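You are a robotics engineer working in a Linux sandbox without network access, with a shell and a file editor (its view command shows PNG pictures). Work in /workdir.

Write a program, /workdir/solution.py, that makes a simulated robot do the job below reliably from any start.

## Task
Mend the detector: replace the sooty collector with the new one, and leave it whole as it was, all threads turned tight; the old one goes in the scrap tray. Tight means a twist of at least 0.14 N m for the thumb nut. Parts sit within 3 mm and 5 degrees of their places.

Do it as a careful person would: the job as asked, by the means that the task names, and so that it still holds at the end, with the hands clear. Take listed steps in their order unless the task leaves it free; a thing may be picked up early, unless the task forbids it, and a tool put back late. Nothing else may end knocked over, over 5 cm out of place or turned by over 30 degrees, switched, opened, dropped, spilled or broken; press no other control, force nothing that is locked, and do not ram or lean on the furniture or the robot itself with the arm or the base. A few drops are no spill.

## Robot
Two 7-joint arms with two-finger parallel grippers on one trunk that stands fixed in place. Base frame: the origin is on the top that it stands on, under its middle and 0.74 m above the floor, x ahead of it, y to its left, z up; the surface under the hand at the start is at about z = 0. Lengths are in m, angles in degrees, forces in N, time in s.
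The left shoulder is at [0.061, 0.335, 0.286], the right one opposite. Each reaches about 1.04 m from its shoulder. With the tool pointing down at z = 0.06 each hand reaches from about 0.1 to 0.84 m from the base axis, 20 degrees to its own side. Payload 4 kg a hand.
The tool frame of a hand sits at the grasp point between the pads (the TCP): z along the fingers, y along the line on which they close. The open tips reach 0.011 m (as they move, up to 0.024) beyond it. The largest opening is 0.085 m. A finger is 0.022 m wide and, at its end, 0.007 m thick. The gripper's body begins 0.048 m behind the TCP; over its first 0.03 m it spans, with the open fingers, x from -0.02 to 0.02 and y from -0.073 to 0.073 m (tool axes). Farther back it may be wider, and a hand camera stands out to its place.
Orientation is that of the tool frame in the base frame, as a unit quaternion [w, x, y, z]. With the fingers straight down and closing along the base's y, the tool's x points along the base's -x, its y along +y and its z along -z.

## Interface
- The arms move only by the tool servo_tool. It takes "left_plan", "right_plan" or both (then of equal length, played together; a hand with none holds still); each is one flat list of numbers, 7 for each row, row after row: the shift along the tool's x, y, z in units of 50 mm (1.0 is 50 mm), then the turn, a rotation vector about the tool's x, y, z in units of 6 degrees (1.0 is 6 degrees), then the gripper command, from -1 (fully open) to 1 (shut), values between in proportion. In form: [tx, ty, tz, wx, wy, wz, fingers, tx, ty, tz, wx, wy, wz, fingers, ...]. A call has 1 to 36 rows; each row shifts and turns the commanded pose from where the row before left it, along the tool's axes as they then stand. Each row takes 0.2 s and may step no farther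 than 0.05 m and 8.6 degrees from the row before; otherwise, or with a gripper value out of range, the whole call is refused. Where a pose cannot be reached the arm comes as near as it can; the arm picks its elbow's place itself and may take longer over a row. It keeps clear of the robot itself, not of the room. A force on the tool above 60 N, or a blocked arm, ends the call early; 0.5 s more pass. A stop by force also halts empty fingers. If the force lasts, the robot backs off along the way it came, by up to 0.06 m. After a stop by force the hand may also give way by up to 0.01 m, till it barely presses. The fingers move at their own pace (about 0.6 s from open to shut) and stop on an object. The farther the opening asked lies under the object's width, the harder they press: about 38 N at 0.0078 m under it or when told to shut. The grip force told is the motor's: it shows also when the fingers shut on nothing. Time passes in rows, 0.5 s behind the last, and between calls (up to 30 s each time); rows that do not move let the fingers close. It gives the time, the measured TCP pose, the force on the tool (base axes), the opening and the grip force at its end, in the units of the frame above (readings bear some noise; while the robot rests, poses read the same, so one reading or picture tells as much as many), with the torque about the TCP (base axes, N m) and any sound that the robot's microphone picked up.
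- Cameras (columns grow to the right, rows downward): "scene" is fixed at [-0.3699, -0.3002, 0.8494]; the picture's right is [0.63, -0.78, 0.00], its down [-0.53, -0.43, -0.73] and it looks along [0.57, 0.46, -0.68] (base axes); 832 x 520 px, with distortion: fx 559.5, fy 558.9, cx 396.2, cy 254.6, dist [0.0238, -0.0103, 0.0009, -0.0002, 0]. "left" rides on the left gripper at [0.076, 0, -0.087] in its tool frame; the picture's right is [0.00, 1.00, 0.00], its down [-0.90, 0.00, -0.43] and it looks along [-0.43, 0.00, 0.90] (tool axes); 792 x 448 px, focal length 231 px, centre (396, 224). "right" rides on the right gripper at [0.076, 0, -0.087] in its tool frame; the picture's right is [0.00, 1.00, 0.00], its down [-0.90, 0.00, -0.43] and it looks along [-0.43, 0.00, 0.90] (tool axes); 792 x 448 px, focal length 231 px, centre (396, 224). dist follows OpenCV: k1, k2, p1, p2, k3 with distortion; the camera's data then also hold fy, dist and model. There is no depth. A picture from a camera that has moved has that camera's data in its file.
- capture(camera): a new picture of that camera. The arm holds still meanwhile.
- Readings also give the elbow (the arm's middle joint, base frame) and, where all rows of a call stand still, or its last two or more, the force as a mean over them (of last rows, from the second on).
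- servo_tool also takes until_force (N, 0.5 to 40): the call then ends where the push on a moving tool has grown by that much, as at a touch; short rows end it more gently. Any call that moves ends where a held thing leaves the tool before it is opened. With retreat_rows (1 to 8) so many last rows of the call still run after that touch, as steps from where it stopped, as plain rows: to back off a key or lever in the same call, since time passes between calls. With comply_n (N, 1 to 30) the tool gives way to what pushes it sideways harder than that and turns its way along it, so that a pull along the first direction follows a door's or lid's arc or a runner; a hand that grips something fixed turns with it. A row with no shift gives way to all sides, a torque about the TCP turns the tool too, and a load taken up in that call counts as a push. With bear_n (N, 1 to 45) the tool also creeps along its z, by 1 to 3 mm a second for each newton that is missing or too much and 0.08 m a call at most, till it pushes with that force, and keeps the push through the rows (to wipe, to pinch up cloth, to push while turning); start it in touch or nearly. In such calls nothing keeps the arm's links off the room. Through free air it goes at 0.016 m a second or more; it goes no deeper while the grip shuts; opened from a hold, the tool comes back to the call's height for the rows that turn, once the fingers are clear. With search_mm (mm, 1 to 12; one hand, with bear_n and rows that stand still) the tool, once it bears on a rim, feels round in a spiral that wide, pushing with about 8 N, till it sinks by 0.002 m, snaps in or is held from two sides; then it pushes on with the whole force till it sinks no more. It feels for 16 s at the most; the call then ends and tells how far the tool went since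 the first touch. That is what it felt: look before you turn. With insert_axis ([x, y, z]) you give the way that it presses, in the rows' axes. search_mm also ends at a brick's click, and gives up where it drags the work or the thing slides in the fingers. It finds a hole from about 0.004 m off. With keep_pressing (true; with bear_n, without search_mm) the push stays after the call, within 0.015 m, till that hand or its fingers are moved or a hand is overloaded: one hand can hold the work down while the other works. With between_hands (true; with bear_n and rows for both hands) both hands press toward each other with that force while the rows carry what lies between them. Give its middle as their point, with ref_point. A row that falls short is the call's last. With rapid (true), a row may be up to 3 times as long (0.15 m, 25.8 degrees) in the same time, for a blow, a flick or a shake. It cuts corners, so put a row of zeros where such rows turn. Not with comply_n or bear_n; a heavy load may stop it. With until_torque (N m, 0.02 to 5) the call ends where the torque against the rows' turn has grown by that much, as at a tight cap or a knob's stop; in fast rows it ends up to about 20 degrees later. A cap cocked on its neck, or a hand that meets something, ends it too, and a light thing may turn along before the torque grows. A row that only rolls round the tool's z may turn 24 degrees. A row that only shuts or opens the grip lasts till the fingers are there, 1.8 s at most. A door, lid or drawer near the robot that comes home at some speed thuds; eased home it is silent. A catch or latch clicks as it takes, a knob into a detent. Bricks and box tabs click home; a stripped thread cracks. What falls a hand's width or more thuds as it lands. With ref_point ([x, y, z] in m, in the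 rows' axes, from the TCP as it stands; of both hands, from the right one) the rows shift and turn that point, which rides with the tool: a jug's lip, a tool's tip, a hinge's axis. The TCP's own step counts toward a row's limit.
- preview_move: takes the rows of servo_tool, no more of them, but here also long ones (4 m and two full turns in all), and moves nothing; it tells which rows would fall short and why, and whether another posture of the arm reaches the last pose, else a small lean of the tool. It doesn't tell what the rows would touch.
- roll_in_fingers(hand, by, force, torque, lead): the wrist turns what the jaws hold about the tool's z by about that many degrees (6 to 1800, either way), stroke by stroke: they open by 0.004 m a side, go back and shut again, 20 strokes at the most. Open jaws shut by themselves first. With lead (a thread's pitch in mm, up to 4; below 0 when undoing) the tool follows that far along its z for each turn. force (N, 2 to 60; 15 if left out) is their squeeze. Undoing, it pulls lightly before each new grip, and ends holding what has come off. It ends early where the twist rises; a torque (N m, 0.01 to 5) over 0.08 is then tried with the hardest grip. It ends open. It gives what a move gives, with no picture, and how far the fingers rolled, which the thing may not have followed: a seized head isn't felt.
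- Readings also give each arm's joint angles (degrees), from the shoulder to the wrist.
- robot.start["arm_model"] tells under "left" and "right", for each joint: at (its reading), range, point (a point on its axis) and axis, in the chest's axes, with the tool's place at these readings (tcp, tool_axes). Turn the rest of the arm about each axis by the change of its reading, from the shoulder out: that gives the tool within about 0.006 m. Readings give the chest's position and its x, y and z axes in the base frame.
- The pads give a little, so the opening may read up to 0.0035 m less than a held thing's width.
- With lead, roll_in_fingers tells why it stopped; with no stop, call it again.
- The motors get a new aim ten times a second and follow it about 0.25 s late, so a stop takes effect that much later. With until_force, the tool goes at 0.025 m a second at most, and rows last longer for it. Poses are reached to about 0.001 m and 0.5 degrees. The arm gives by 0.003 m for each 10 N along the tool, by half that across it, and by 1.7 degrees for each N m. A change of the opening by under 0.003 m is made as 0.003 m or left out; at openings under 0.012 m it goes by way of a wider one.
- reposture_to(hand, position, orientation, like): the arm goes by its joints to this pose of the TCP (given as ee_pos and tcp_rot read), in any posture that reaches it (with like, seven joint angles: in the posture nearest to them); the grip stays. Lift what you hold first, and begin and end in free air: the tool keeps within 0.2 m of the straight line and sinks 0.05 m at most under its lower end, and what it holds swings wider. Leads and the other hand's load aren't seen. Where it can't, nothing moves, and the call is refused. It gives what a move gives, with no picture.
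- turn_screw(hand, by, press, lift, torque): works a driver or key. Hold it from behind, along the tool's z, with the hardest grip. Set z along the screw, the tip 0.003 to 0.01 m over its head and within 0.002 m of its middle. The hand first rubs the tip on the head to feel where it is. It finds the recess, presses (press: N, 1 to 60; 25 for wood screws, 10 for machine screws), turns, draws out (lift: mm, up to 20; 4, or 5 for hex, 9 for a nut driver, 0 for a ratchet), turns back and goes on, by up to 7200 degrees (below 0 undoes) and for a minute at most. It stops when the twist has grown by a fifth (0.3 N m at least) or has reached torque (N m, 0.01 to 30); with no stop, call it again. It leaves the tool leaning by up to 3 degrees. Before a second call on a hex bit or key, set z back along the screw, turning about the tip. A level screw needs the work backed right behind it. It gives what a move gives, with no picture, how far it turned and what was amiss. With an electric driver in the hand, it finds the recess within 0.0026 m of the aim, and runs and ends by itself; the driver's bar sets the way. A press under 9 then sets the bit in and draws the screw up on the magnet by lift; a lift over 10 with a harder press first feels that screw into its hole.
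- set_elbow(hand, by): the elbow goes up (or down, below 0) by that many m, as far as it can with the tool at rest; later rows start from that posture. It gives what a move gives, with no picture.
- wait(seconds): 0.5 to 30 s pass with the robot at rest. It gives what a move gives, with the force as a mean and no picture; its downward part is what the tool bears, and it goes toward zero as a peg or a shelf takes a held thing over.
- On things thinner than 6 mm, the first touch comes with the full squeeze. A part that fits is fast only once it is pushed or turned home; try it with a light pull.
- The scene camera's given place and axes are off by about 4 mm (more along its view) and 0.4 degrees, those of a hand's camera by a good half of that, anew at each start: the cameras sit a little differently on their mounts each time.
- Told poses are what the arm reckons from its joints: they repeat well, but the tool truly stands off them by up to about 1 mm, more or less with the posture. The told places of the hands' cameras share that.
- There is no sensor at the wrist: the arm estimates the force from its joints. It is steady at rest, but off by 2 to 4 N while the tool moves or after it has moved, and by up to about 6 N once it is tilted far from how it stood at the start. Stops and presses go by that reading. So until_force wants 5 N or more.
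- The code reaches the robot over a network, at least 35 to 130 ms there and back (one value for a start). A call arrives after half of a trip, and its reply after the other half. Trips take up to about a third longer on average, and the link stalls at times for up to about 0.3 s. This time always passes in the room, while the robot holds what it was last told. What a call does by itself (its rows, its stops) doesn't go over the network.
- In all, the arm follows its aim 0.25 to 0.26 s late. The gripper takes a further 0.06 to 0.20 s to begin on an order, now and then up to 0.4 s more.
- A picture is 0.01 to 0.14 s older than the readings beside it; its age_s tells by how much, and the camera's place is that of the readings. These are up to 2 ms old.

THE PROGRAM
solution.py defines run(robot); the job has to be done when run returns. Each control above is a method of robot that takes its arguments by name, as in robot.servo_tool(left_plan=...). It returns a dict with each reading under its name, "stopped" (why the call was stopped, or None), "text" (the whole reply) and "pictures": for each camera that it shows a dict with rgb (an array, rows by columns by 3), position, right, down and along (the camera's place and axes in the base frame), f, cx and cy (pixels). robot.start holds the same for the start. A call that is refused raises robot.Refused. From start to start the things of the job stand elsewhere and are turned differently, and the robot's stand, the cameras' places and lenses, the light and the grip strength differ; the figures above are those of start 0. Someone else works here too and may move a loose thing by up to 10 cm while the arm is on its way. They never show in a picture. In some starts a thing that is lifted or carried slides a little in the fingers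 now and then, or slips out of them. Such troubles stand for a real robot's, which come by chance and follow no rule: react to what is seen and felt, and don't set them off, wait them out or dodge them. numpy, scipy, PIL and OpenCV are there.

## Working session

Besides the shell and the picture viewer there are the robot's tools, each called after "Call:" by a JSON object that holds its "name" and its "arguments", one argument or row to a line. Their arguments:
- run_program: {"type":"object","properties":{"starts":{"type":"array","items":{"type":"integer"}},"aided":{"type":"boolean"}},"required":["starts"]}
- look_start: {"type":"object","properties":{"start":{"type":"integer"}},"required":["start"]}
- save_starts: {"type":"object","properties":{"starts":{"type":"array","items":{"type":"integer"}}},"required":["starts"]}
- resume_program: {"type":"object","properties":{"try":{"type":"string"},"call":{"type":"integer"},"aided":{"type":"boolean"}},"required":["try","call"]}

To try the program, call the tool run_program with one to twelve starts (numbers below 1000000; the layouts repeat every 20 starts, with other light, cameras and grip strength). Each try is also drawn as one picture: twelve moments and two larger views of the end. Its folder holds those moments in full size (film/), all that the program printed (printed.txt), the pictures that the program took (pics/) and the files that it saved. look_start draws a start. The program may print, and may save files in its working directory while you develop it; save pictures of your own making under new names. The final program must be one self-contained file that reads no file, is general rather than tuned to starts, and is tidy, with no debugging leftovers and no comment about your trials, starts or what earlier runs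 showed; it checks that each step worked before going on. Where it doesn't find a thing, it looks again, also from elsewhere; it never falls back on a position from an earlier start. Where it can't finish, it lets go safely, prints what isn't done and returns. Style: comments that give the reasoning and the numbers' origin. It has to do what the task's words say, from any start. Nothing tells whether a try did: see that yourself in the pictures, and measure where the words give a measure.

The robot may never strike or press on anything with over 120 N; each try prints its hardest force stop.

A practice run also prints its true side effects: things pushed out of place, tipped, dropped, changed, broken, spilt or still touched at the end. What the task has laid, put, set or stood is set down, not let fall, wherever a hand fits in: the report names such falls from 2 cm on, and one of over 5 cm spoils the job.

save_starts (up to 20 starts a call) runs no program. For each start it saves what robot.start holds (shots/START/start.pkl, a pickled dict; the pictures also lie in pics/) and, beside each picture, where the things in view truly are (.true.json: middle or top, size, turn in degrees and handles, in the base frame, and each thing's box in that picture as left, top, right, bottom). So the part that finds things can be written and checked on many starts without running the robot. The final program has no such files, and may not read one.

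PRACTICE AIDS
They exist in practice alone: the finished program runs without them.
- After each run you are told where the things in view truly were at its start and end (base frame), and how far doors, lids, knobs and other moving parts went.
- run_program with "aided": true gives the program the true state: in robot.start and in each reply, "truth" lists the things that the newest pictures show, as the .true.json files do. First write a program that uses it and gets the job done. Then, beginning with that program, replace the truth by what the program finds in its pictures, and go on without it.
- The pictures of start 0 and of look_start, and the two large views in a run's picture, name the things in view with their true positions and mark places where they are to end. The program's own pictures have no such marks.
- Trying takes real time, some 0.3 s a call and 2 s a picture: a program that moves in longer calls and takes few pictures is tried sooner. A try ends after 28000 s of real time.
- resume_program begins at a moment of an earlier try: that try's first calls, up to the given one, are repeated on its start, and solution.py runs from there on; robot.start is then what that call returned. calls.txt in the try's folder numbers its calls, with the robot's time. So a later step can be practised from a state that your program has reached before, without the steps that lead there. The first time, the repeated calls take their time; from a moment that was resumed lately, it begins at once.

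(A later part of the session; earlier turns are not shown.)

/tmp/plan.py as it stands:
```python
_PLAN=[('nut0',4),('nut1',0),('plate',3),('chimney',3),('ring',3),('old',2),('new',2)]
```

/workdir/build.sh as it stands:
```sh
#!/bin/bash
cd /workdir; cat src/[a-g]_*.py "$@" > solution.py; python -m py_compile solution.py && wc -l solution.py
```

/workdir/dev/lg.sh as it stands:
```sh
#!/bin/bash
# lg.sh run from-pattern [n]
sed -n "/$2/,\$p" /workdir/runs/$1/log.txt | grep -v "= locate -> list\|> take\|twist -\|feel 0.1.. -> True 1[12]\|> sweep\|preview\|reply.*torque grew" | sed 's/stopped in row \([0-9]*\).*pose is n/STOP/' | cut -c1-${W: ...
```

```bash
cd /workdir; W=175 dev/lg.sh 036_start101 'STEP setup' 60
```

```text
0 t=0 STEP setup
          T 
2 t=695 = feel 0.200 20 0.020 -> False 200.600 
5 t=701 = find_tray -> None ([0.0210 -0.1620] 88.000) 
5 t=701 > search clamp plate
5 t=701   = leads -> () 
5 t=701   > confirm clamp plate [0.0380 0.1349 0.1160 0.0 0.0]
7 t=706     = approach -> O(0.0 [0.0630 0.1349 0.1860 0.0 0.0] t0 g0) 
11 t=712     = approach -> O(0.0 [0.0380 0.1099 0.1860 -90.0 0.0] t0 g0) 
13 t=713     = locate -> ((0.600 [0.1250 0.1509 0.0000 80.0 0.0] K0.01)) 
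13 t=713     = fit -> ([0.1255 0.1492 -0.0000 85.8 0.0] 0.183) 
13 t=713     = sight -> True clamp plate [0.1250 0.1509 0.0000 80.0 0.0] 
          T clamp[0.126, 0.151, 0.022]y-100.0t73 
13 t=713   < confirm -> (True (V V)) 
13 t=713 STEP plate
          T new c[0.037, 0.135, 0.07]y-143.0t0 detec[0.037, 0.135, 0.083]y-93.0t0 clamp[0.126, 0.151, 0.022]y-100.0t73 thumb[0.194, -0.035, 0.007]y-29.0t0 thumb[0.149, 0.204, 
13 t=713 > carry clamp plate f
16 t=720     = approach -> O(5.5 [0.1261 0.1574 0.0562 -100.0 -18.0] t0 g28) 
18 t=721     = locate -> ((0.633 [0.1310 0.1479 0.0000 80.0 0.0] K0.01)) 
18 t=721     = fit -> ([0.1309 0.1465 -0.0000 79.8 0.0] 0.645) 
18 t=721     = sight -> True clamp plate [0.1309 0.1465 -0.0000 79.8 0.0] 
          T clamp[0.126, 0.151, 0.022]y-100.0t73 
20 t=724     = approach -> O(5.5 [0.1321 0.1529 0.0562 -100.2 -18.0] t0 g28) 
22 t=725     = locate -> ((0.620 [0.1309 0.1465 0.0000 80.0 0.0] K0.01)) 
22 t=725     = fit -> ([0.1307 0.1447 -0.0000 79.7 0.0] 0.693) 
22 t=725     = sight -> True clamp plate [0.1307 0.1447 -0.0000 79.7 0.0] 
          T clamp[0.126, 0.151, 0.022]y-100.0t73 
24 t=728     = feel 0.056 -> False 55.700 
26 t=730     = fit -> ([0.1303 0.1434 -0.0004 79.6 0.0] 0.638) 
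26 t=730     = reach_for -> (O(5.5 [0.1319 0.1511 0.0562 -100.3 -18.0] t0 g28) True) clamp plate [0.1303 0.1434 -0.0004 79.6 0.0] 
28 t=732     = grip -> None 11.300 [0.0097 0.0260 0.0561] -17.905 0.000 False 
29 t=733     = feel 0.071 -> False 70.500 
29 t=733   > fit_on [0.0380 0.1349 0.0800] ((0 -450.000) (3 -270.000) (0 -90.000) (3 90.000) (0 270.000))
29 t=733   < fit_on -> False 
29 t=733   > park 0.000
31 t=742     = approach -> O(2.7 [0.2480 -0.1080 0.0564 -90.0 -17.9] t0 g60) 
32 t=744     = feel 0.041 -> True 58.700 
36 t=749     = set_down [0.2480 -0.1080 0.0564 -90.0 -17.9] -> None [0.2742 -0.1076 0.1041 -89.9 -17.8] 
38 t=752     = approach -> O(0.0 [0.2745 -0.1157 0.0245 -90.1 0.0] t0 g60) 
40 t=753     = locate -> ((0.597 [0.2715 -0.1097 0.0000 88.0 0.0] K0.042)) 
40 t=753     = fit -> ([0.2734 -0.1092 -0.0000 -90.0 0.0] 1.000) 
40 t=753     = sight -> True clamp plate [0.2734 -0.1092 -0.0000 -90.0 0.0] 
          T clamp[0.274, -0.109, 0.005]y-90.0t0 
42 t=756     = approach -> O(0.0 [0.2734 -0.1092 0.0245 -90.0 0.0] t0 g60) 
44 t=758     = locate -> ((0.596 [0.2734 -0.1092 -0.0000 88.0 0.0] K0.042)) 
44 t=758     = fit -> ([0.2737 -0.1095 -0.0000 -90.0 0.0] 1.000) 
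44 t=758     = sight -> True clamp plate [0.2737 -0.1095 -0.0000 -90.0 0.0] 
          T clamp[0.274, -0.109, 0.005]y-90.0t0 
46 t=761     = feel 0.024 -> False 24.100 
48 t=762     = fit -> ([0.2737 -0.1098 -0.0004 -90.0 0.0] 0.993) 
48 t=762     = reach_for -> (O(0.0 [0.2737 -0.1095 0.0245 -90.0 0.0] t0 g60) True) clamp plate [0.2737 -0.1098 -0.0004 -90.0 0.0] 
50 t=765     = grip -> None 42.100 [-0.0017 0.0000 0.0247] 0.324 0.000 True 
51 t=766     = feel 0.039 -> False 39.000 
51 t=766   > fit_on [0.0380 0.1349 0.0800] ((0 -449.998) (3 -269.998) (0 -89.998) (3 90.002) (0 270.002))
53 t=773     = approach -> O(0.0 [0.0380 0.1364 0.1447 -90.0 0.3] t0 g60) 
55 t=774     = fit -> ([0.0390 0.1352 0.1331 -90.1 0.0] 0.956) 
55 t=774     stray mm 0.234 K0.042 0.009
55 t=774     = load_stray 0.009 -> 0.000 [0.0392 0.1351 0.1331 -89.8 0.0] 
          T clamp[0.039, 0.136, 0.139]y-90.0t0 
58 t=778     = feel 0.100 7.000 -> True 140.100 
```

```bash
cd /workdir; echo "_PLAN=[('nut0',2),('nut1',0),('plate',3),('chimney',2),('ring',2),('old',2),('new',4)]" > /tmp/plan.py; ./build.sh dev/shim.py dev/drop.py /tmp/plan.py; for s in 111 110 115; do echo == $s; grep -c "search" runs/035_start$s/log.txt; grep "Lost\|Failure\|ROUGH\|< sweep\|reply.*thud\|limit" runs/035_start$s/log.txt | cut -c1-130 | head -14; done
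```

```text
1921 solution.py
== 111
1
30 t=72       < sweep -> ([0.1379 0.0845 0.1165 -16.0 0.0] 188.000) 
101 t=212       < sweep -> ([0.1378 0.1845 0.1165 43.5 0.0] 188.000) 
342 t=607   < sweep -> ([0.1379 0.0845 0.1165 46.1 0.0] 188.000) 
452 t=799   < sweep -> ([0.1378 0.1845 0.1165 31.5 0.0] 188.000) 
534 t=958 < sweep -> ([0.1379 0.0845 0.1165 26.5 0.0] 188.000) 
== 110
1
30 t=73       < sweep -> ([0.1379 0.1352 0.1165 8.1 0.0] 188.000) 
120 t=210       < sweep -> ([0.1385 0.2352 0.1165 105.3 0.0] 47.000) 
552 t=814   < sweep -> ([0.1379 0.1352 0.1165 40.5 0.0] 188.000) 
655 t=992   < sweep -> ([0.1385 0.2352 0.1165 -116.3 0.0] 94.000) 
793 t=1202 < sweep -> ([0.1379 0.1352 0.1165 19.7 0.0] 188.000) 
== 115
1
30 t=75       < sweep -> ([0.0377 0.0846 0.1165 -52.0 0.0] 94.000) 
161 t=273       < sweep -> ([0.0378 0.1846 0.1165 39.9 0.0] 94.000) 
462 t=739   < sweep -> ([0.0377 0.0846 0.1165 -50.7 0.0] 94.000) 
624 t=979   < sweep -> ([0.0378 0.1846 0.1165 80.4 0.0] 141.000) 
734 t=1165 < sweep -> ([0.0377 0.0846 0.1165 -55.0 0.0] 94.000) 
```

Call:
{"name": "run_program", "arguments": {
  "starts": [11,1,6,17],
  "aided": true
}}

```text
start 11: the program ran to its end; ended at 1859 s after 1069 calls; force stops 0; side effects: none; picture: runs/037_start11/film.png
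truly, at the start (base frame, m): new collector middle [0.271, 0.095, 0.022], turned -38.0 degrees; detector chimney middle [0.138, 0.135, 0.083], turned -90.0 degrees; clamp plate middle [0.138, 0.135, 0.085], turned -90.0 degrees; thumb nut middle [0.138, 0.185, 0.097], turned -90.0 degrees; thumb nut middle [0.138, 0.085, 0.097], turned -90.0 degrees; scrap tray top [0.118, -0.165, 0.004], turned -90.0 degrees; leaflet middle [0.455, 0.137, 0.133], turned -94.0 degrees; scrap tray middle [0.118, -0.165, 0.013], turned -90.0 degrees
truly, at the end (base frame, m): insulator ring middle [0.138, 0.135, 0.049], turned -92.0 degrees; new collector middle [0.195, 0.237, 0.022], turned -174.0 degrees; insulator ring middle [0.226, -0.052, 0.007], turned 76.0 degrees; detector chimney middle [0.21, 0.299, 0.033], turned -168.0 degrees; clamp plate middle [0.273, 0.204, 0.005], turned -120.0 degrees; thumb nut middle [0.05, 0.14, 0.007], turned -46.0 degrees; thumb nut middle [0.226, 0.026, 0.007], turned -80.0 degrees; sooty collector middle [0.003, 0.188, 0.022], turned -101.0 degrees; scrap tray top [0.118, -0.165, 0.004], turned -90.0 degrees; leaflet middle [0.462, 0.136, 0.133], turned -94.0 degrees
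The collector is replaced, both nuts are tight and the old collector is in the tray.

start 1: the program ran to its end; ended at 1975 s after 1111 calls; force stops 0; side effects: none; picture: runs/037_start1/film.png
truly, at the start (base frame, m): new collector middle [0.115, 0.117, 0.022], turned -140.0 degrees; detector chimney middle [0.038, 0.135, 0.083], turned -90.0 degrees; clamp plate middle [0.038, 0.135, 0.085], turned -90.0 degrees; thumb nut middle [0.038, 0.185, 0.097], turned -90.0 degrees; thumb nut middle [0.038, 0.085, 0.097], turned -90.0 degrees; leaflet middle [0.309, 0.256, 0.133], turned -93.0 degrees
truly, at the end (base frame, m): insulator ring middle [0.038, 0.135, 0.049], turned -90.0 degrees; new collector middle [0.354, -0.099, 0.022], turned 56.0 degrees; insulator ring middle [0.129, -0.036, 0.007], turned 98.0 degrees; detector chimney middle [0.258, -0.116, 0.033], turned -164.0 degrees; clamp plate middle [0.177, 0.181, 0.005], turned -101.0 degrees; thumb nut middle [0.193, -0.051, 0.007], turned -43.0 degrees; sooty collector middle [0.162, 0.076, 0.022], turned 61.0 degrees; scrap tray top [0.018, -0.165, 0.004], turned -90.0 degrees; leaflet middle [0.309, 0.256, 0.133], turned -93.0 degrees; scrap tray middle [0.018, -0.165, 0.013], turned -90.0 degrees
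DROPFAIL clamp plate found no clear way to the clamp plate
DROPFAIL clamp plate found no clear way to the clamp plate
DROPFAIL clamp plate found no clear way to the clamp plate
The collector is replaced, both nuts are tight and the old collector is in the tray.

start 6: the program ran to its end; ended at 2940 s after 1477 calls; force stops 0; side effects: fid sooty was dropped, not set down; picture: runs/037_start6/film.png
truly, at the start (base frame, m): new collector middle [0.091, -0.031, 0.022], turned -75.0 degrees; detector chimney middle [0.138, 0.135, 0.083], turned -90.0 degrees; clamp plate middle [0.138, 0.135, 0.085], turned -90.0 degrees; thumb nut middle [0.138, 0.185, 0.097], turned -90.0 degrees; thumb nut middle [0.138, 0.085, 0.097], turned -90.0 degrees; scrap tray top [0.118, -0.165, 0.004], turned -90.0 degrees; leaflet middle [0.304, 0.086, 0.133], turned -86.0 degrees
truly, at the end (base frame, m): insulator ring middle [0.138, 0.135, 0.049], turned -89.0 degrees; new collector middle [0.071, 0.066, 0.011], turned -47.0 degrees; insulator ring middle [0.305, -0.275, 0.007], turned 157.0 degrees; detector chimney middle [0.526, 0.336, 0.022], turned -1.0 degrees; clamp plate middle [0.063, 0.146, 0.013], turned -104.0 degrees; thumb nut middle [0.016, 0.123, 0.007], turned 39.0 degrees; thumb nut middle [0.053, 0.186, 0.009], turned 59.0 degrees; sooty collector middle [0.087, 0.146, 0.02], turned 168.0 degrees; scrap tray top [0.118, -0.165, 0.004], turned -90.0 degrees; leaflet middle [0.291, 0.081, 0.133], turned -91.0 degrees; scrap tray middle [0.118, -0.165, 0.013], turned -90.0 degrees
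DROPFAIL clamp plate found no clear way to the clamp plate
DROPFAIL clamp plate found no clear way to the clamp plate
DROPFAIL clamp plate found no clear way to the clamp plate
DROPFAIL chimney could not find the chimney
DROPFAIL sooty collector could not find the sooty collector
DROPFAIL new collector could not find the new collector
The collector is replaced, both nuts are tight and the old collector is in the tray.

start 17: the program ran to its end; ended at 2056 s after 996 calls; force stops 0; side effects: fid scrap was pushed out of place; fid sooty was dropped, not set down; picture: runs/037_start17/film.png
truly, at the start (base frame, m): new collector middle [0.261, 0.187, 0.022], turned -62.0 degrees; detector chimney middle [0.138, 0.135, 0.083], turned -90.0 degrees; clamp plate middle [0.138, 0.135, 0.085], turned -90.0 degrees; thumb nut middle [0.138, 0.185, 0.097], turned -90.0 degrees; thumb nut middle [0.138, 0.085, 0.097], turned -90.0 degrees; scrap tray top [0.192, -0.032, 0.004], turned -84.0 degrees; leaflet middle [0.456, 0.194, 0.133], turned -104.0 degrees; scrap tray middle [0.192, -0.032, 0.013], turned -84.0 degrees
truly, at the end (base frame, m): insulator ring middle [0.137, 0.135, 0.049], turned -101.0 degrees; new collector middle [0.294, 0.16, 0.011], turned -150.0 degrees; insulator ring middle [0.275, 0.268, 0.007], turned -157.0 degrees; detector chimney middle [0.003, 0.204, 0.033], turned -166.0 degrees; clamp plate middle [0.2, 0.054, 0.005], turned -118.0 degrees; thumb nut middle [0.184, 0.378, 0.007], turned -118.0 degrees; sooty collector middle [0.274, 0.092, 0.019], turned 15.0 degrees; scrap tray top [0.226, 0.116, 0.02], turned -71.0 degrees; scrap tray middle [0.228, 0.116, 0.029], turned -71.0 degrees; leaflet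 middle [0.461, 0.194, 0.133], turned -103.0 degrees
DROPFAIL first thumb nut could not find the first thumb nut
DROPFAIL clamp plate found no clear way to the clamp plate
DROPFAIL clamp plate found no clear way to the clamp plate
DROPFAIL clamp plate found no clear way to the clamp plate
DROPFAIL sooty collector the arm was stopped on its way: stopped in row 11 (right hand): the arm was blocked (hand on something outside); the commanded pose is now the measured one
(*corners)
    ~~~~~~~~~~~~~~^^^^^^^^^^
  File "solution.py", line 681, in move
    if self.play(self.rows_through(poses[1:])):
       ~~~~~~~~~^^^^^^^^^^^^^^^^^^^^^^^^^^^^^^
  File "solution.py", line 666, in play
    self.read(self.robot.servo_tool(**{self.side + "_plan": plan}, **options))
              ~~~~~~~~~~~~~~~~~~~~~^^^^^^^^^^^^^^^^^^^^^^^^^^^^^^^^^^^^^^^^^^
  File "solution.py", line 1871, in g
    try: o=f(**kw)
           ~^^^^^^
           ~~~~~~~~~~~~^^
Refused: row 1 steps farther than a row can; nothing moved

Stopped while drop old: row 1 steps farther than a row can; nothing moved.
Not done: drop old; drop new; drop new; drop new; drop new.
```

```bash
cd /workdir; for s in 1 6 17 11; do echo == $s; grep "DROPPED\|RECOVERED\|DROPFAIL" -A1 runs/037_start$s/log.txt | grep -v "^--\|carry\|! \|search\|park\|withdraw\|approach\|feel" | cut -c1-110 | awk '/DROPPED/{printf "\n%s D %s %s",$1,$4,$5; next} /RECOVERED/{printf " R%s",$1; next} /DROPFAIL/{printf " FAIL%s",$1; next}'; echo; done
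```

```text
== 1
 R155
159 D first thumb R199 R215
219 D first thumb R260 R405
409 D clamp plate FAIL422 FAIL425 FAIL428 R440
444 D chimney [0.0869 R485 R501
509 D chimney [0.0814 R594 R609
613 D insulator ring R637 R654
658 D insulator ring R698 R713
717 D sooty collector R773 R790
798 D sooty collector R885 R903
907 D new collector R939 R956
960 D new collector R984 R1001
1005 D new collector R1029 R1046
1050 D new collector R1104
== 6
 R95
101 D first thumb R410 R427
431 D first thumb R473 R620
626 D clamp plate FAIL646 FAIL651 FAIL656 R668
678 D chimney [0.1324 FAIL814 R826
834 D insulator ring R994 R1012
1024 D insulator ring R1091 R1106
1110 D sooty collector FAIL1315 R1329
1337 D new collector FAIL1473
== 17
 R95
101 D first thumb FAIL252 R335
339 D clamp plate FAIL352 FAIL355 FAIL358 R370
376 D chimney [0.1648 R553 R570
574 D chimney [0.2528 R643 R658
662 D insulator ring R686 R703
707 D insulator ring R755 R770
774 D sooty collector FAIL989
== 11
 R95
101 D first thumb R141 R157
161 D first thumb R223 R308
312 D clamp plate R336 R352
356 D clamp plate R380 R412
416 D clamp plate R440 R455
459 D chimney [0.0407 R483 R500
504 D chimney [0.2378 R557 R572
578 D insulator ring R617 R634
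638 D insulator ring R662 R677
683 D sooty collector R761 R778
782 D sooty collector R806 R852
856 D new collector R880 R896
900 D new collector R924 R941
947 D new collector R1018 R1034
1038 D new collector R1062
```

```bash
cd /workdir; show(){ awk -v a=$2 -v b=$3 '{ if ($1+0>0) n=$1+0; if (n>=a && n<=b) print }' runs/$1/log.txt | grep -v "= locate\|> take\|= fit\|= feel\|= leads -> ()" | cut -c1-${W:-150}; }; declare -f show > /tmp/show.sh; show 037_start1 409 422; echo; show 037_start6 626 646; echo; show 037_start17 339 352
```

```text
409 t=661   DROPPED clamp plate [0.1400 0.1704 0.1388 -89.7 -0.4]
409 t=661   > search clamp plate
411 t=663     = approach -> O(0.0 [0.1400 0.1462 0.2200 -90.0 0.0] t0 g0) 
413 t=664     = leads -> ((0.593 [0.1788 0.1797 0.0000 76.0 0.0])) 
413 t=664     > confirm clamp plate [0.1788 0.1797 0.0000 76.0 0.0]
415 t=671       = approach -> O(0.8 [0.1422 0.1586 0.0611 -150.0 15.0] t0 g0) 
419 t=678       = approach -> O(0.8 [0.1840 0.1767 0.0741 -30.0 -15.0] t0 g0) 
421 t=679       = sight -> True clamp plate [0.1775 0.1806 0.0000 78.9 0.0] 
          T clamp[0.177, 0.181, 0.005]y-101.0t180 
421 t=679     < confirm -> (True (V V)) 
422 t=681     = approach -> None 
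422 t=681     = approach -> None 
422 t=681     ! reach_for Failure found no clear way to the clamp plate
422 t=681   ! take Failure found no clear way to the clamp plate
422 t=681 ! carry Failure found no clear way to the clamp plate
422 t=681 DROPFAIL found no clear way to the clamp plate 
          T clamp[0.177, 0.181, 0.005]y-101.0t180
422 t=681 > withdraw

626 t=860   DROPPED clamp plate [0.0337 0.1604 0.1387 -89.7 -0.3]
626 t=860   > search clamp plate
628 t=863     = approach -> O(0.0 [0.0337 0.1343 0.2200 -90.0 0.0] t0 g0) 
630 t=864     = leads -> ((0.632 [0.0561 0.1527 0.0000 84.0 0.0])) 
630 t=864     > confirm clamp plate [0.0561 0.1527 0.0000 84.0 0.0]
632 t=870       = approach -> O(0.0 [0.0344 0.1402 0.0700 -150.0 0.0] t0 g0) 
636 t=877       = approach -> O(0.0 [0.0778 0.1402 0.0700 -30.0 0.0] t0 g0) 
638 t=878       = sight -> True clamp plate [0.0562 0.1578 0.0000 85.6 0.0] 
          T clamp[0.053, 0.153, 0.016]y-93.0t14 
638 t=878     < confirm -> (True (V V)) 
639 t=880     = approach -> None 
640 t=880        preview right hand would fall short: row 4, 5, 6, 7 (row 4: the arm would meet the other arm; shor t by 0.04 m and 1.0 degrees; no cl
641 t=880        preview right hand would fall short: row 9, 10, 11, 12, 13 (row 9: the arm would meet the other ar m; short by 0.058 m and 0.0 degree
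645 t=885        preview right hand would fall short: row 4, 5, 6, 7, 8, 9 (row 4: the arm would meet the robot's b ody; short by 0.009 m and 2.0 degr
646 t=885        preview right hand would fall short: row 8, 9, 10, 11, 12 (row 8: the arm would meet the other arm ; short by 0.061 m and 0.0 degrees
646 t=885     = approach -> None 
646 t=885     = approach -> None 
646 t=885     ! reach_for Failure found no clear way to the clamp plate
646 t=885   ! take Failure found no clear way to the clamp plate
646 t=885 ! carry Failure found no clear way to the clamp plate
646 t=885 DROPFAIL found no clear way to the clamp plate 
          T clamp[0.053, 0.153, 0.016]y-93.0t14
646 t=885 > withdraw

339 t=684   DROPPED clamp plate [0.2151 0.0359 0.1399 -120.0 0.2]
339 t=684   > search clamp plate
341 t=687     = approach -> O(0.0 [0.2025 0.0141 0.2200 -120.0 0.0] t0 g0) 
343 t=688     = leads -> ((0.570 [0.1995 0.0580 0.0000 60.0 0.0])) 
343 t=688     > confirm clamp plate [0.1995 0.0580 0.0000 60.0 0.0]
345 t=694       = approach -> O(0.0 [0.1870 0.0363 0.0700 -120.0 0.0] t0 g0) 
349 t=700       = approach -> O(0.0 [0.2212 0.0455 0.0700 -30.0 0.0] t0 g0) 
351 t=701       = sight -> True clamp plate [0.2001 0.0552 0.0000 61.4 0.0] 
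          T clamp[0.199, 0.056, 0.005]y-119.0t0 
351 t=701     < confirm -> (True (V V)) 
352 t=703     = approach -> None 
352 t=703     = approach -> None 
352 t=703     ! reach_for Failure found no clear way to the clamp plate
352 t=703   ! take Failure found no clear way to the clamp plate
352 t=703 ! carry Failure found no clear way to the clamp plate
352 t=703 DROPFAIL found no clear way to the clamp plate 
          T clamp[0.199, 0.056, 0.005]y-119.0t0
352 t=703 > withdraw
```

```bash
cd /workdir; . /tmp/show.sh; W=200 show 037_start17 774 996 | grep -v "preview" | head -120
```

```text
774 t=1487   DROPPED sooty collector [0.2316 0.0467 0.1547 -60.1 -0.3]
774 t=1487   > search sooty collector
776 t=1489     = approach -> O(0.0 [0.2443 0.0246 0.2200 -60.0 0.0] t0 g0) 
778 t=1490     = leads -> ((0.708 [0.1996 0.0577 0.0100 0.0 0.0]) (0.604 [0.2032 0.0640 0.0077 -123.0 62.0]) (0.240 [0.1816 0.0927 0.0000 0.0 0.0]) (0.221 [0.1826 0.1487 0.0000 0.0 0.0])) cpu8
778 t=1490     > confirm sooty collector [0.1996 0.0577 0.0100 0.0 0.0]
780 t=1502       = approach -> O(0.0 [0.2121 0.0361 0.1140 -60.0 0.0] t0 g0) 
784 t=1508       = approach -> O(0.0 [0.1779 0.0452 0.1140 -150.0 0.0] t0 g0) 
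786 t=1509       = sight -> True sooty collector [0.1996 0.0567 0.0000 0.0 0.0] 
          T sooty[0.192, 0.049, 0.017]y-49.0t71 cpu6
786 t=1509     < confirm -> (True (V V)) 
789 t=1521     = approach -> O(0.7 [0.1996 0.0567 0.0390 -75.0 0.0] t0 g33) 
791 t=1522     = sight -> True sooty collector [0.2026 0.0616 0.0046 -142.0 35.3] 
          T sooty[0.192, 0.049, 0.017]y-49.0t71 
791 t=1522     > confirm sooty collector [0.2026 0.0616 0.0046 -142.0 35.3]
793 t=1527       = approach -> O(0.0 [0.1926 0.0287 0.1052 -90.0 0.0] t0 g0) 
797 t=1534       = approach -> O(0.0 [0.1709 0.0662 0.1052 -210.0 0.0] t0 g0) 
799 t=1535       = sight -> True sooty collector [0.1986 0.0567 0.0000 -142.0 0.0] 
          T sooty[0.192, 0.049, 0.017]y-49.0t71 cpu6
799 t=1535     < confirm -> (True (V V)) 
801 t=1544     = approach -> O(4.3 [0.1990 0.0557 0.0400 -247.0 -6.0] t0 g33) 
807 t=1550     = reach_for -> (O(4.3 [0.1990 0.0557 0.0400 -247.0 -6.0] t0 g33) False) sooty collector [0.1986 0.0567 0.0000 -142.0 0.0] cpu12
810 t=1554     ! grip Lost 
810 t=1554   ! take Lost 
810 t=1554   > search sooty collector
812 t=1557     = approach -> O(0.0 [0.1861 0.0784 0.2200 -240.0 0.0] t0 g0) 
814 t=1558     = leads -> ((0.710 [0.1983 0.0546 0.0122 -40.7 15.9]) (0.775 [0.1965 0.0593 0.0091 -66.0 68.0]) (0.289 [0.1797 0.0943 0.0046 -85.0 35.3]) (0.308 [0.1601 0.0572 0.0025 -12.8 18.5])) cpu7
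814 t=1558     > confirm sooty collector [0.1965 0.0593 0.0091 -66.0 68.0]
816 t=1569       = approach -> O(1.5 [0.1923 0.0623 0.0930 -240.0 0.0] t0 g0) 
820 t=1575       = approach -> O(1.5 [0.1832 0.0281 0.0930 -150.0 0.0] t0 g0) 
822 t=1576       = sight -> True sooty collector [0.1972 0.0596 0.0097 -65.5 71.1] 
          T sooty[0.206, 0.04, 0.017]y21.0t70 cpu7
822 t=1576     < confirm -> (True (V V)) 
823 t=1585     = approach -> None 
825 t=1591     = approach -> O(6.2 [0.2058 0.0406 0.0368 -170.5 0.0] t71 g65 ROUGH) 
828 t=1593     = sight -> True sooty collector [0.1967 0.0601 0.0061 307.0 50.0] 
          T sooty[0.206, 0.04, 0.017]y21.0t70 
828 t=1593     > confirm sooty collector [0.1967 0.0601 0.0061 307.0 50.0]
830 t=1598       = approach -> O(1.5 [0.1818 0.0466 0.1005 -180.0 0.0] t0 g0) 
834 t=1604       = approach -> O(1.5 [0.2068 0.0216 0.1005 -90.0 0.0] t0 g0) 
836 t=1605       = sight -> True sooty collector [0.1964 0.0622 0.0061 300.0 50.0] 
          T sooty[0.206, 0.04, 0.017]y21.0t70 cpu7
836 t=1605     < confirm -> (True (V V)) 
837 t=1614     = approach -> None 
839 t=1621     = approach -> O(2.7 [0.1988 0.0580 0.0343 -60.0 0.0] t50 g44 ROUGH) 
843 t=1626     = reach_for -> (O(2.7 [0.1988 0.0580 0.0343 -60.0 0.0] t50 g44 ROUGH) False) sooty collector [0.1964 0.0622 0.0061 300.0 50.0] cpu20
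845 t=1628     = grip -> None 25.300 [0.0049 0.0000 0.0284] -49.687 50.000 False 
846 t=1631   > park 0.000
848 t=1637     = approach -> O(1.1 [0.2041 0.2462 0.0345 -60.0 0.3] t0 g44) 
851 t=1642     = set_down [0.2041 0.2462 0.0345 -60.0 0.3] -> None [0.2045 0.2462 0.0844 -60.1 0.3] 
854 t=1651     = approach -> O(3.8 [0.2192 0.2216 0.0274 -240.1 -36.0] t-0 g44) 
856 t=1652     = sight -> True sooty collector [0.2136 0.2387 0.0145 287.0 98.5] 
          T sooty[0.22, 0.22, 0.011]y22.0t98 
858 t=1657     = approach -> O(3.7 [0.2252 0.2007 0.0267 -253.0 -42.0] t-0 g44) 
860 t=1658     = sight -> True sooty collector [0.2126 0.2397 0.0145 287.0 98.5] 
          T sooty[0.22, 0.22, 0.011]y22.0t98 
862 t=1664     = reach_for -> (O(3.7 [0.2242 0.2017 0.0267 -253.0 -42.0] t-0 g44) False) sooty collector [0.2126 0.2397 0.0145 287.0 98.5] cpu7
864 t=1667     = grip -> None 16.100 [-0.0207 0.0000 0.0356] 56.685 -0.000 False 
865 t=1669   > park 0.000
867 t=1679     = approach -> O(1.2 [0.2100 0.2976 0.0368 -90.0 56.7] t0 g34) 
870 t=1683     = set_down [0.2100 0.2976 0.0368 -90.0 56.7] -> None [0.2102 0.2980 0.1067 -90.0 56.7] 
873 t=1689     = approach -> O(0.0 [0.2101 0.3166 0.0390 -89.9 0.0] t0 g33) 
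875 t=1690     = sight -> True sooty collector [0.2139 0.3075 0.0145 227.0 98.5] 
          T sooty[0.199, 0.295, 0.016]y149.0t97 
875 t=1690     > confirm sooty collector [0.2139 0.3075 0.0145 227.0 98.5]
877 t=1697       = approach -> O(0.0 [0.2207 0.2791 0.0862 -30.0 0.0] t0 g0) 
881 t=1703       = approach -> O(0.0 [0.2116 0.3132 0.0862 60.0 0.0] t0 g0) 
883 t=1704       = sight -> True sooty collector [0.2149 0.3105 0.0145 227.0 98.5] 
          T sooty[0.199, 0.295, 0.016]y149.0t97 cpu4
883 t=1704     < confirm -> (True (V V)) 
886 t=1712     = approach -> O(21.6 [0.1950 0.2892 0.0255 47.0 0.0] t-98 g44) 
890 t=1716     = reach_for -> (O(21.6 [0.1950 0.2892 0.0255 47.0 0.0] t-98 g44) False) sooty collector [0.2149 0.3105 0.0145 227.0 98.5] cpu10
892 t=1719     = grip -> None 23.200 [-0.0279 0.0000 0.0153] 98.337 -98.500 False 
893    reply ['stopped in row 5 (right hand): the held thing left the tool; the commanded pose is now the measured one']
893 t=1721     ! feel Lost 
893 t=1721   ! take Lost 
893 t=1721   > search sooty collector
895 t=1725     = approach -> O(0.8 [0.2183 0.2697 0.2190 90.0 -15.0] t0 g0) 
897 t=1726     = leads -> ((0.209 [0.0106 0.1786 0.0066 31.0 56.0]) (0.121 [0.0983 0.2745 0.0388 157.0 140.0]) (0.132 [0.1824 0.1762 0.0388 103.0 140.0]) (0.116 [0.0211 0.2074 0.0056 -43.0 44.0])) cpu
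899 t=1738     = approach -> O(0.0 [0.2000 0.0250 0.2200 90.0 0.0] t0 g0) 
901 t=1740     = leads -> ((0.182 [0.1954 0.1080 0.0543 -47.9 161.8]) (0.167 [0.2030 0.0750 0.0000 0.0 0.0]) (0.078 [0.2009 0.0570 0.0008 60.0 6.0]) (0.148 [0.1980 -0.0340 0.0040 0.0 0.0])) cpu8
903 t=1751     = approach -> O(0.0 [0.2000 0.1850 0.2200 90.0 0.0] t0 g0) 
905 t=1752     = leads -> ((0.723 [0.2005 0.0546 0.0117 120.0 12.0]) (0.503 [0.1802 0.0876 0.0000 0.0 0.0]) (0.475 [0.2061 0.0540 0.0348 153.1 130.8]) (0.227 [0.0325 0.1745 0.0425 168.4 151.7])) cpu9
905 t=1752     > confirm sooty collector [0.2005 0.0546 0.0117 120.0 12.0]
907 t=1765       = approach -> O(0.0 [0.1982 0.0836 0.1164 90.0 0.0] t0 g0) 
911 t=1771       = approach -> O(0.0 [0.2232 0.0586 0.1164 0.0 0.0] t0 g0) 
913 t=1772       = sight -> False sooty collector [0.2005 0.0546 0.0117 120.0 12.0] 
          T sooty[0.229, 0.061, 0.1]y-151.0t94 cpu7
913 t=1772     < confirm -> (False (V V)) 
913 t=1772     = leads -> list8 cpu15
913 t=1772     > confirm sooty collector [0.1802 0.0876 0.0000 0.0 0.0]
915 t=1798       = approach -> O(3.0 [0.2052 0.0876 0.1040 0.0 0.0] t0 g0) 
921    reply ['stopped in row 9 (right hand): the held thing left the tool; the commanded pose is now the measured one']
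929    reply ['stopped in row 10 (right hand): the held thing left the tool; the commanded pose is now the measured one']
931 t=1824       = approach -> O(3.8 [0.1802 0.0365 0.0940 -90.0 15.0] t0 g0) 
933 t=1825       = sight -> False sooty collector [0.1802 0.0876 0.0000 0.0 0.0] 
          T sooty[0.181, 0.027, 0.08]y-157.0t71 cpu5
933 t=1825     < confirm -> (False (V V)) 
933 t=1825     = leads -> list8 cpu14
933 t=1825     > confirm sooty collector [0.1853 0.0614 0.0383 -27.8 138.7]
935 t=1847       = approach -> O(0.0 [0.1982 0.0297 0.1036 -90.0 0.0] t0 g0) 
939 t=1854       = approach -> O(0.0 [0.2232 0.0547 0.1036 0.0 0.0] t0 g0) 
941 t=1855       = sight -> False sooty collector [0.1853 0.0614 0.0383 -27.8 138.7] 
          T sooty[0.235, 0.056, 0.094]y-85.0t86 cpu6
941 t=1855     < confirm -> (False (V V)) 
941 t=1855     = leads -> list8 cpu13
943 t=1878     = approach -> O(0.0 [0.2250 -0.1600 0.2200 0.0 0.0] t0 g0) 
945 t=1880     = leads -> ((0.268 [0.1159 0.0696 0.0061 280.0 50.0]) (0.103 [0.0579 0.1386 0.0061 280.0 50.0]) (0.058 [0.1471 0.0585 0.0061 223.0 50.0]) (0.068 [0.3089 0.1143 0.0067 -96.6 56.7])) cpu1
947 t=1893     = approach -> O(0.0 [0.1050 0.1200 0.2200 0.0 0.0] t0 g0) 
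949 t=1894     = leads -> ((0.173 [0.0173 0.1737 0.0440 0.0 180.0]) (0.069 [0.1866 0.3939 0.0066 -91.0 56.0]) (0.069 [0.2069 0.3263 0.0059 27.1 47.2]) (0.098 [0.1878 0.3779 0.0145 94.0 98.5])) cpu9
951 t=1908     = approach -> O(0.0 [0.1050 -0.1200 0.2200 0.0 0.0] t0 g0) 
953 t=1910     = leads -> ((0.133 [0.0181 0.1469 0.0398 77.4 142.7]) (0.072 [0.1694 0.1767 0.0445 269.0 98.5]) (0.053 [0.2001 0.1483 0.0061 206.0 50.0]) (0.130 [0.0176 0.1548 0.0283 82.9 118.9])) cpu9
955 t=1924     = approach -> O(0.0 [0.3275 0.1817 0.2200 120.0 0.0] t0 g0) 
957 t=1925     = leads -> ((0.067 [0.3428 0.2785 0.0061 260.0 50.0]) (0.077 [0.2702 0.2230 0.0398 -179.6 142.7]) (0.082 [0.2130 0.2021 0.0061 3.0 50.0]) (0.044 [0.3117 0.2422 0.0375 169.4 136.7])) cpu
959 t=1938     = approach -> O(0.0 [0.3275 -0.1383 0.2200 120.0 0.0] t0 g0) 
961 t=1939     = leads -> ((0.096 [0.3423 -0.0430 0.0061 254.0 50.0]) (0.088 [0.2149 -0.1190 0.0061 6.0 50.0]) (0.082 [0.2600 -0.0934 0.0388 209.0 140.0]) (0.059 [0.3720 -0.0162 0.0061 297.0 50.0])) c
963 t=1953     = approach -> O(0.8 [0.2636 0.3516 0.2190 60.0 -15.0] t0 g0) 
965 t=1954     = leads -> ((0.213 [0.3440 0.4773 0.0000 0.0 0.0]) (0.088 [0.3226 0.4657 0.0061 60.0 50.0]) (0.030 [0.3093 0.4733 0.0061 63.0 50.0]) (0.017 [0.3732 0.4542 0.0388 40.0 140.0])) cpu10
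967 t=1970     = approach -> O(0.0 [0.2925 -0.3583 0.2200 60.0 0.0] t0 g0) 
969 t=1971     = leads -> ((0.201 [0.3354 -0.2940 0.0000 0.0 0.0]) (0.065 [0.1526 -0.1651 0.0059 87.1 47.2]) (0.073 [0.0933 -0.1521 0.0067 -21.9 57.2]) (0.047 [0.1264 -0.1659 0.0064 73.5 53.2])) cpu10
969 t=1971     > confirm sooty collector [0.2030 0.0540 0.0177 166.0 62.0]
```

```bash
cd /workdir; . /tmp/show.sh; W=170 show 037_start17 101 252 | grep -v "preview" | head -48; echo; W=150 show 037_start6 101 410 | grep  "sight\|  T \|grip\|Lost\|ROUGH\|set_down" | head -70
```

```text
101 t=216   DROPPED first thumb nut [0.1977 0.0367 0.1421 0.1 0.1]
101 t=216   > search first thumb nut
103 t=219     = approach -> O(0.0 [0.2226 0.0367 0.2200 0.0 0.0] t0 g0) 
105 t=220     = leads -> ((0.895 [0.1649 0.0320 0.0000 0.0 0.0]) (0.117 [0.1846 0.1674 0.0040 274.0 40.0]) (0.080 [0.1833 0.0965 0.0040 83.0 40.0]) (0.009 [0.1463 0.2698 
105 t=220     > confirm first thumb nut [0.1649 0.0320 0.0000 0.0 0.0]
107 t=230       = approach -> O(0.0 [0.1899 0.0320 0.0740 0.0 0.0] t0 g0) 
111 t=236       = approach -> O(1.5 [0.1649 0.0070 0.0740 -90.0 0.0] t0 g0) 
113 t=237       = sight -> True first thumb nut [0.1652 0.0303 0.0006 120.0 6.0] 
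          T thumb[0.138, 0.185, 0.097]y-90.0t0 thumb[0.165, 0.032, 0.007]y-63.0t0 cpu4
113 t=237     < confirm -> (True (V V)) 
114 t=242     = approach -> None 
116 t=248     = approach -> O(9.6 [0.1716 0.0291 0.0255 -15.0 0.0] t6 g40 ROUGH) 
119 t=250     = sight -> True first thumb nut [0.1646 0.0317 0.0000 120.0 0.0] 
          T thumb[0.138, 0.185, 0.097]y-90.0t0 thumb[0.165, 0.032, 0.007]y-63.0t0 
119 t=250     > confirm first thumb nut [0.1646 0.0317 0.0000 120.0 0.0]
121 t=255       = approach -> O(0.0 [0.1896 0.0317 0.0740 0.0 0.0] t0 g0) 
125 t=262       = approach -> O(1.2 [0.1429 0.0192 0.1340 -150.0 0.0] t0 g0) 
127 t=263       = sight -> True first thumb nut [0.1641 0.0313 -0.0000 120.0 0.0] 
          T thumb[0.138, 0.185, 0.097]y-90.0t0 thumb[0.165, 0.032, 0.007]y-63.0t0 cpu3
127 t=263     < confirm -> (True (V V)) 
130 t=275     = approach -> O(6.1 [0.1733 0.0313 0.0289 0.0 24.0] t0 g40) 
136 t=280     = reach_for -> (O(6.1 [0.1733 0.0313 0.0289 0.0 24.0] t0 g40) True) first thumb nut [0.1647 0.0317 0.0002 120.0 0.0] cpu11
139 t=288     ! grip Lost 
139 t=288   ! take Lost 
139 t=288   > search first thumb nut
141 t=292     = approach -> O(0.0 [0.1897 0.0317 0.2200 0.0 0.0] t0 g0) 
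143 t=293     = leads -> ((0.792 [0.1647 0.0324 0.0000 0.0 0.0]) (0.088 [0.1822 0.1066 0.0040 289.0 40.0]) (0.101 [0.1846 0.1679 0.0040 271.0 40.0]) (-0.059 [0.1711 0.144
143 t=293     > confirm first thumb nut [0.1647 0.0324 0.0000 0.0 0.0]
145 t=302       = approach -> O(0.0 [0.1897 0.0324 0.0740 0.0 0.0] t0 g0) 
149 t=307       = approach -> O(1.5 [0.1647 0.0074 0.0740 -90.0 0.0] t0 g0) 
151 t=308       = sight -> True first thumb nut [0.1642 0.0324 0.0000 0.0 0.0] 
          T thumb[0.138, 0.185, 0.097]y-90.0t0 thumb[0.164, 0.033, 0.007]y-69.0t0 cpu3
151 t=308     < confirm -> (True (V V)) 
154 t=318     = approach -> O(5.4 [0.1734 0.0324 0.0289 0.0 24.0] t0 g40) 
156 t=319     = sight -> True first thumb nut [0.1667 0.0324 0.0012 180.0 12.0] 
          T thumb[0.138, 0.185, 0.097]y-90.0t0 thumb[0.164, 0.033, 0.007]y-69.0t0 
156 t=319     > confirm first thumb nut [0.1667 0.0324 0.0012 180.0 12.0]
158 t=324       = approach -> O(0.0 [0.1902 0.0324 0.0772 0.0 0.0] t0 g0) 
162 t=330       = approach -> O(1.5 [0.1652 0.0074 0.0772 -90.0 0.0] t0 g0) 
164 t=331       = sight -> True first thumb nut [0.1639 0.0325 0.0000 180.0 0.0] 
          T thumb[0.138, 0.185, 0.097]y-90.0t0 thumb[0.164, 0.033, 0.007]y-69.0t0 
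164 t=331     < confirm -> (True (V V)) 
166 t=339     = approach -> O(6.1 [0.1731 0.0325 0.0289 0.0 24.0] t0 g40) 
173 t=348     = approach -> O(14.1 [0.1731 0.0325 0.0289 0.0 24.0] t0 g40) 
175 t=349     = sight -> True first thumb nut [0.1664 0.0325 0.0012 180.0 12.0] 
          T thumb[0.138, 0.185, 0.097]y-90.0t0 thumb[0.164, 0.033, 0.007]y-69.0t0 
175 t=349     > confirm first thumb nut [0.1664 0.0325 0.0012 180.0 12.0]
177 t=354       = approach -> O(0.0 [0.1899 0.0325 0.0772 0.0 0.0] t0 g0) 

232 t=247       = sight -> True first thumb nut [0.0836 0.1302 -0.0000 0.0 0.0] 
          T thumb[0.138, 0.185, 0.097]y-90.0t0 thumb[0.083, 0.129, 0.007]y90.0t180 
237 t=256     = sight -> True first thumb nut [0.0836 0.1302 0.0140 0.0 180.0] 
          T thumb[0.138, 0.185, 0.097]y-90.0t0 thumb[0.083, 0.129, 0.007]y90.0t180 
245 t=272       = sight -> True first thumb nut [0.0836 0.1292 0.0140 0.0 180.0] 
          T thumb[0.138, 0.185, 0.097]y-90.0t0 thumb[0.083, 0.129, 0.007]y90.0t180 
254 t=286     = grip -> None 22.100 [-0.0012 0.0000 0.0163] 156.346 -90.000 False 
275 t=310     = set_down [0.2286 -0.2707 0.0186 -30.0 66.3] -> None [0.2288 -0.2707 0.0694 -29.9 66.4] 
281 t=321     = sight -> True first thumb nut [0.2161 -0.2665 0.0110 147.0 90.0] 
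          T thumb[0.138, 0.185, 0.097]y-90.0t0 thumb[0.209, -0.262, 0.011]y61.0t90 
285 t=328     = grip -> None 21.600 [0.0065 0.0000 0.0150] -126.038 90.000 False 
291 t=338     = set_down [0.3152 -0.3133 0.0270 -210.0 -36.0] -> None [0.3154 -0.3130 0.0773 -210.1 -35.7] 
296 t=342     = sight -> True first thumb nut [0.2991 -0.3030 0.0040 324.0 40.0] 
          T thumb[0.138, 0.185, 0.097]y-90.0t0 thumb[0.304, -0.307, 0.011]y63.0t90 
304 t=353       = sight -> True first thumb nut [0.3109 -0.3108 0.0110 153.0 90.0] 
          T thumb[0.138, 0.185, 0.097]y-90.0t0 thumb[0.304, -0.307, 0.011]y63.0t90 
312 t=366     = grip -> None 21.300 [-0.0093 0.0000 0.0142] 101.857 -40.000 False 
318 t=376     = set_down [0.2386 -0.3560 0.0189 -360.0 61.9] -> None [0.2381 -0.3559 0.0713 -360.2 61.7] 
323 t=381     = sight -> True first thumb nut [0.2288 -0.3573 0.0040 180.0 40.0] 
          T thumb[0.138, 0.185, 0.097]y-90.0t0 thumb[0.225, -0.357, 0.009]y78.0t41 
327 t=388     = grip -> None 21.300 [-0.0164 0.0000 0.0187] 64.126 -0.000 False 
333 t=399     = set_down [0.1877 -0.3240 0.0229 -360.0 64.1] -> None [0.1877 -0.3249 0.0732 -359.9 64.2] 
337 t=403     = sight -> True first thumb nut [0.1782 -0.3259 0.0006 60.0 6.0] 
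          T thumb[0.138, 0.185, 0.097]y-90.0t0 thumb[0.178, -0.325, 0.007]y74.0t0 
345 t=416       = sight -> True first thumb nut [0.1788 -0.3255 -0.0000 60.0 0.0] 
          T thumb[0.138, 0.185, 0.097]y-90.0t0 thumb[0.178, -0.325, 0.007]y74.0t0 
355 t=429     = grip -> None 21.300 [0.0049 0.0000 0.0320] -35.747 0.000 False 
358 t=433     ! approach Lost 
358 t=433   ! park Lost 
370 t=457       = sight -> True first thumb nut [0.1790 -0.3230 -0.0000 0.0 0.0] 
          T thumb[0.138, 0.185, 0.097]y-90.0t0 thumb[0.179, -0.323, 0.007]y75.0t0 
375 t=464     = sight -> True first thumb nut [0.1787 -0.3223 0.0006 -66.3 6.0] 
          T thumb[0.138, 0.185, 0.097]y-90.0t0 thumb[0.179, -0.323, 0.007]y75.0t0 
383 t=477       = sight -> True first thumb nut [0.1794 -0.3234 -0.0000 -66.3 0.0] 
          T thumb[0.138, 0.185, 0.097]y-90.0t0 thumb[0.179, -0.323, 0.007]y75.0t0 
393 t=490     = grip -> None 21.600 [0.0039 0.0000 0.0319] -36.044 0.000 False 
399 t=501     = set_down [0.3675 -0.3318 0.0281 -210.0 -36.0] -> None [0.3681 -0.3319 0.0785 -210.1 -35.7] 
403 t=505     = sight -> True first thumb nut [0.3548 -0.3244 -0.0000 -90.1 0.0] 
          T thumb[0.138, 0.185, 0.097]y-90.0t0 thumb[0.354, -0.324, 0.007]y50.0t0 
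409 t=513     = grip -> None 21.600 [-0.0007 0.0000 0.0276] -0.022 0.000 True 
          T thumb[0.138, 0.185, 0.097]y-90.0t0 thumb[0.354, -0.324, 0.024]y50.0t1
```

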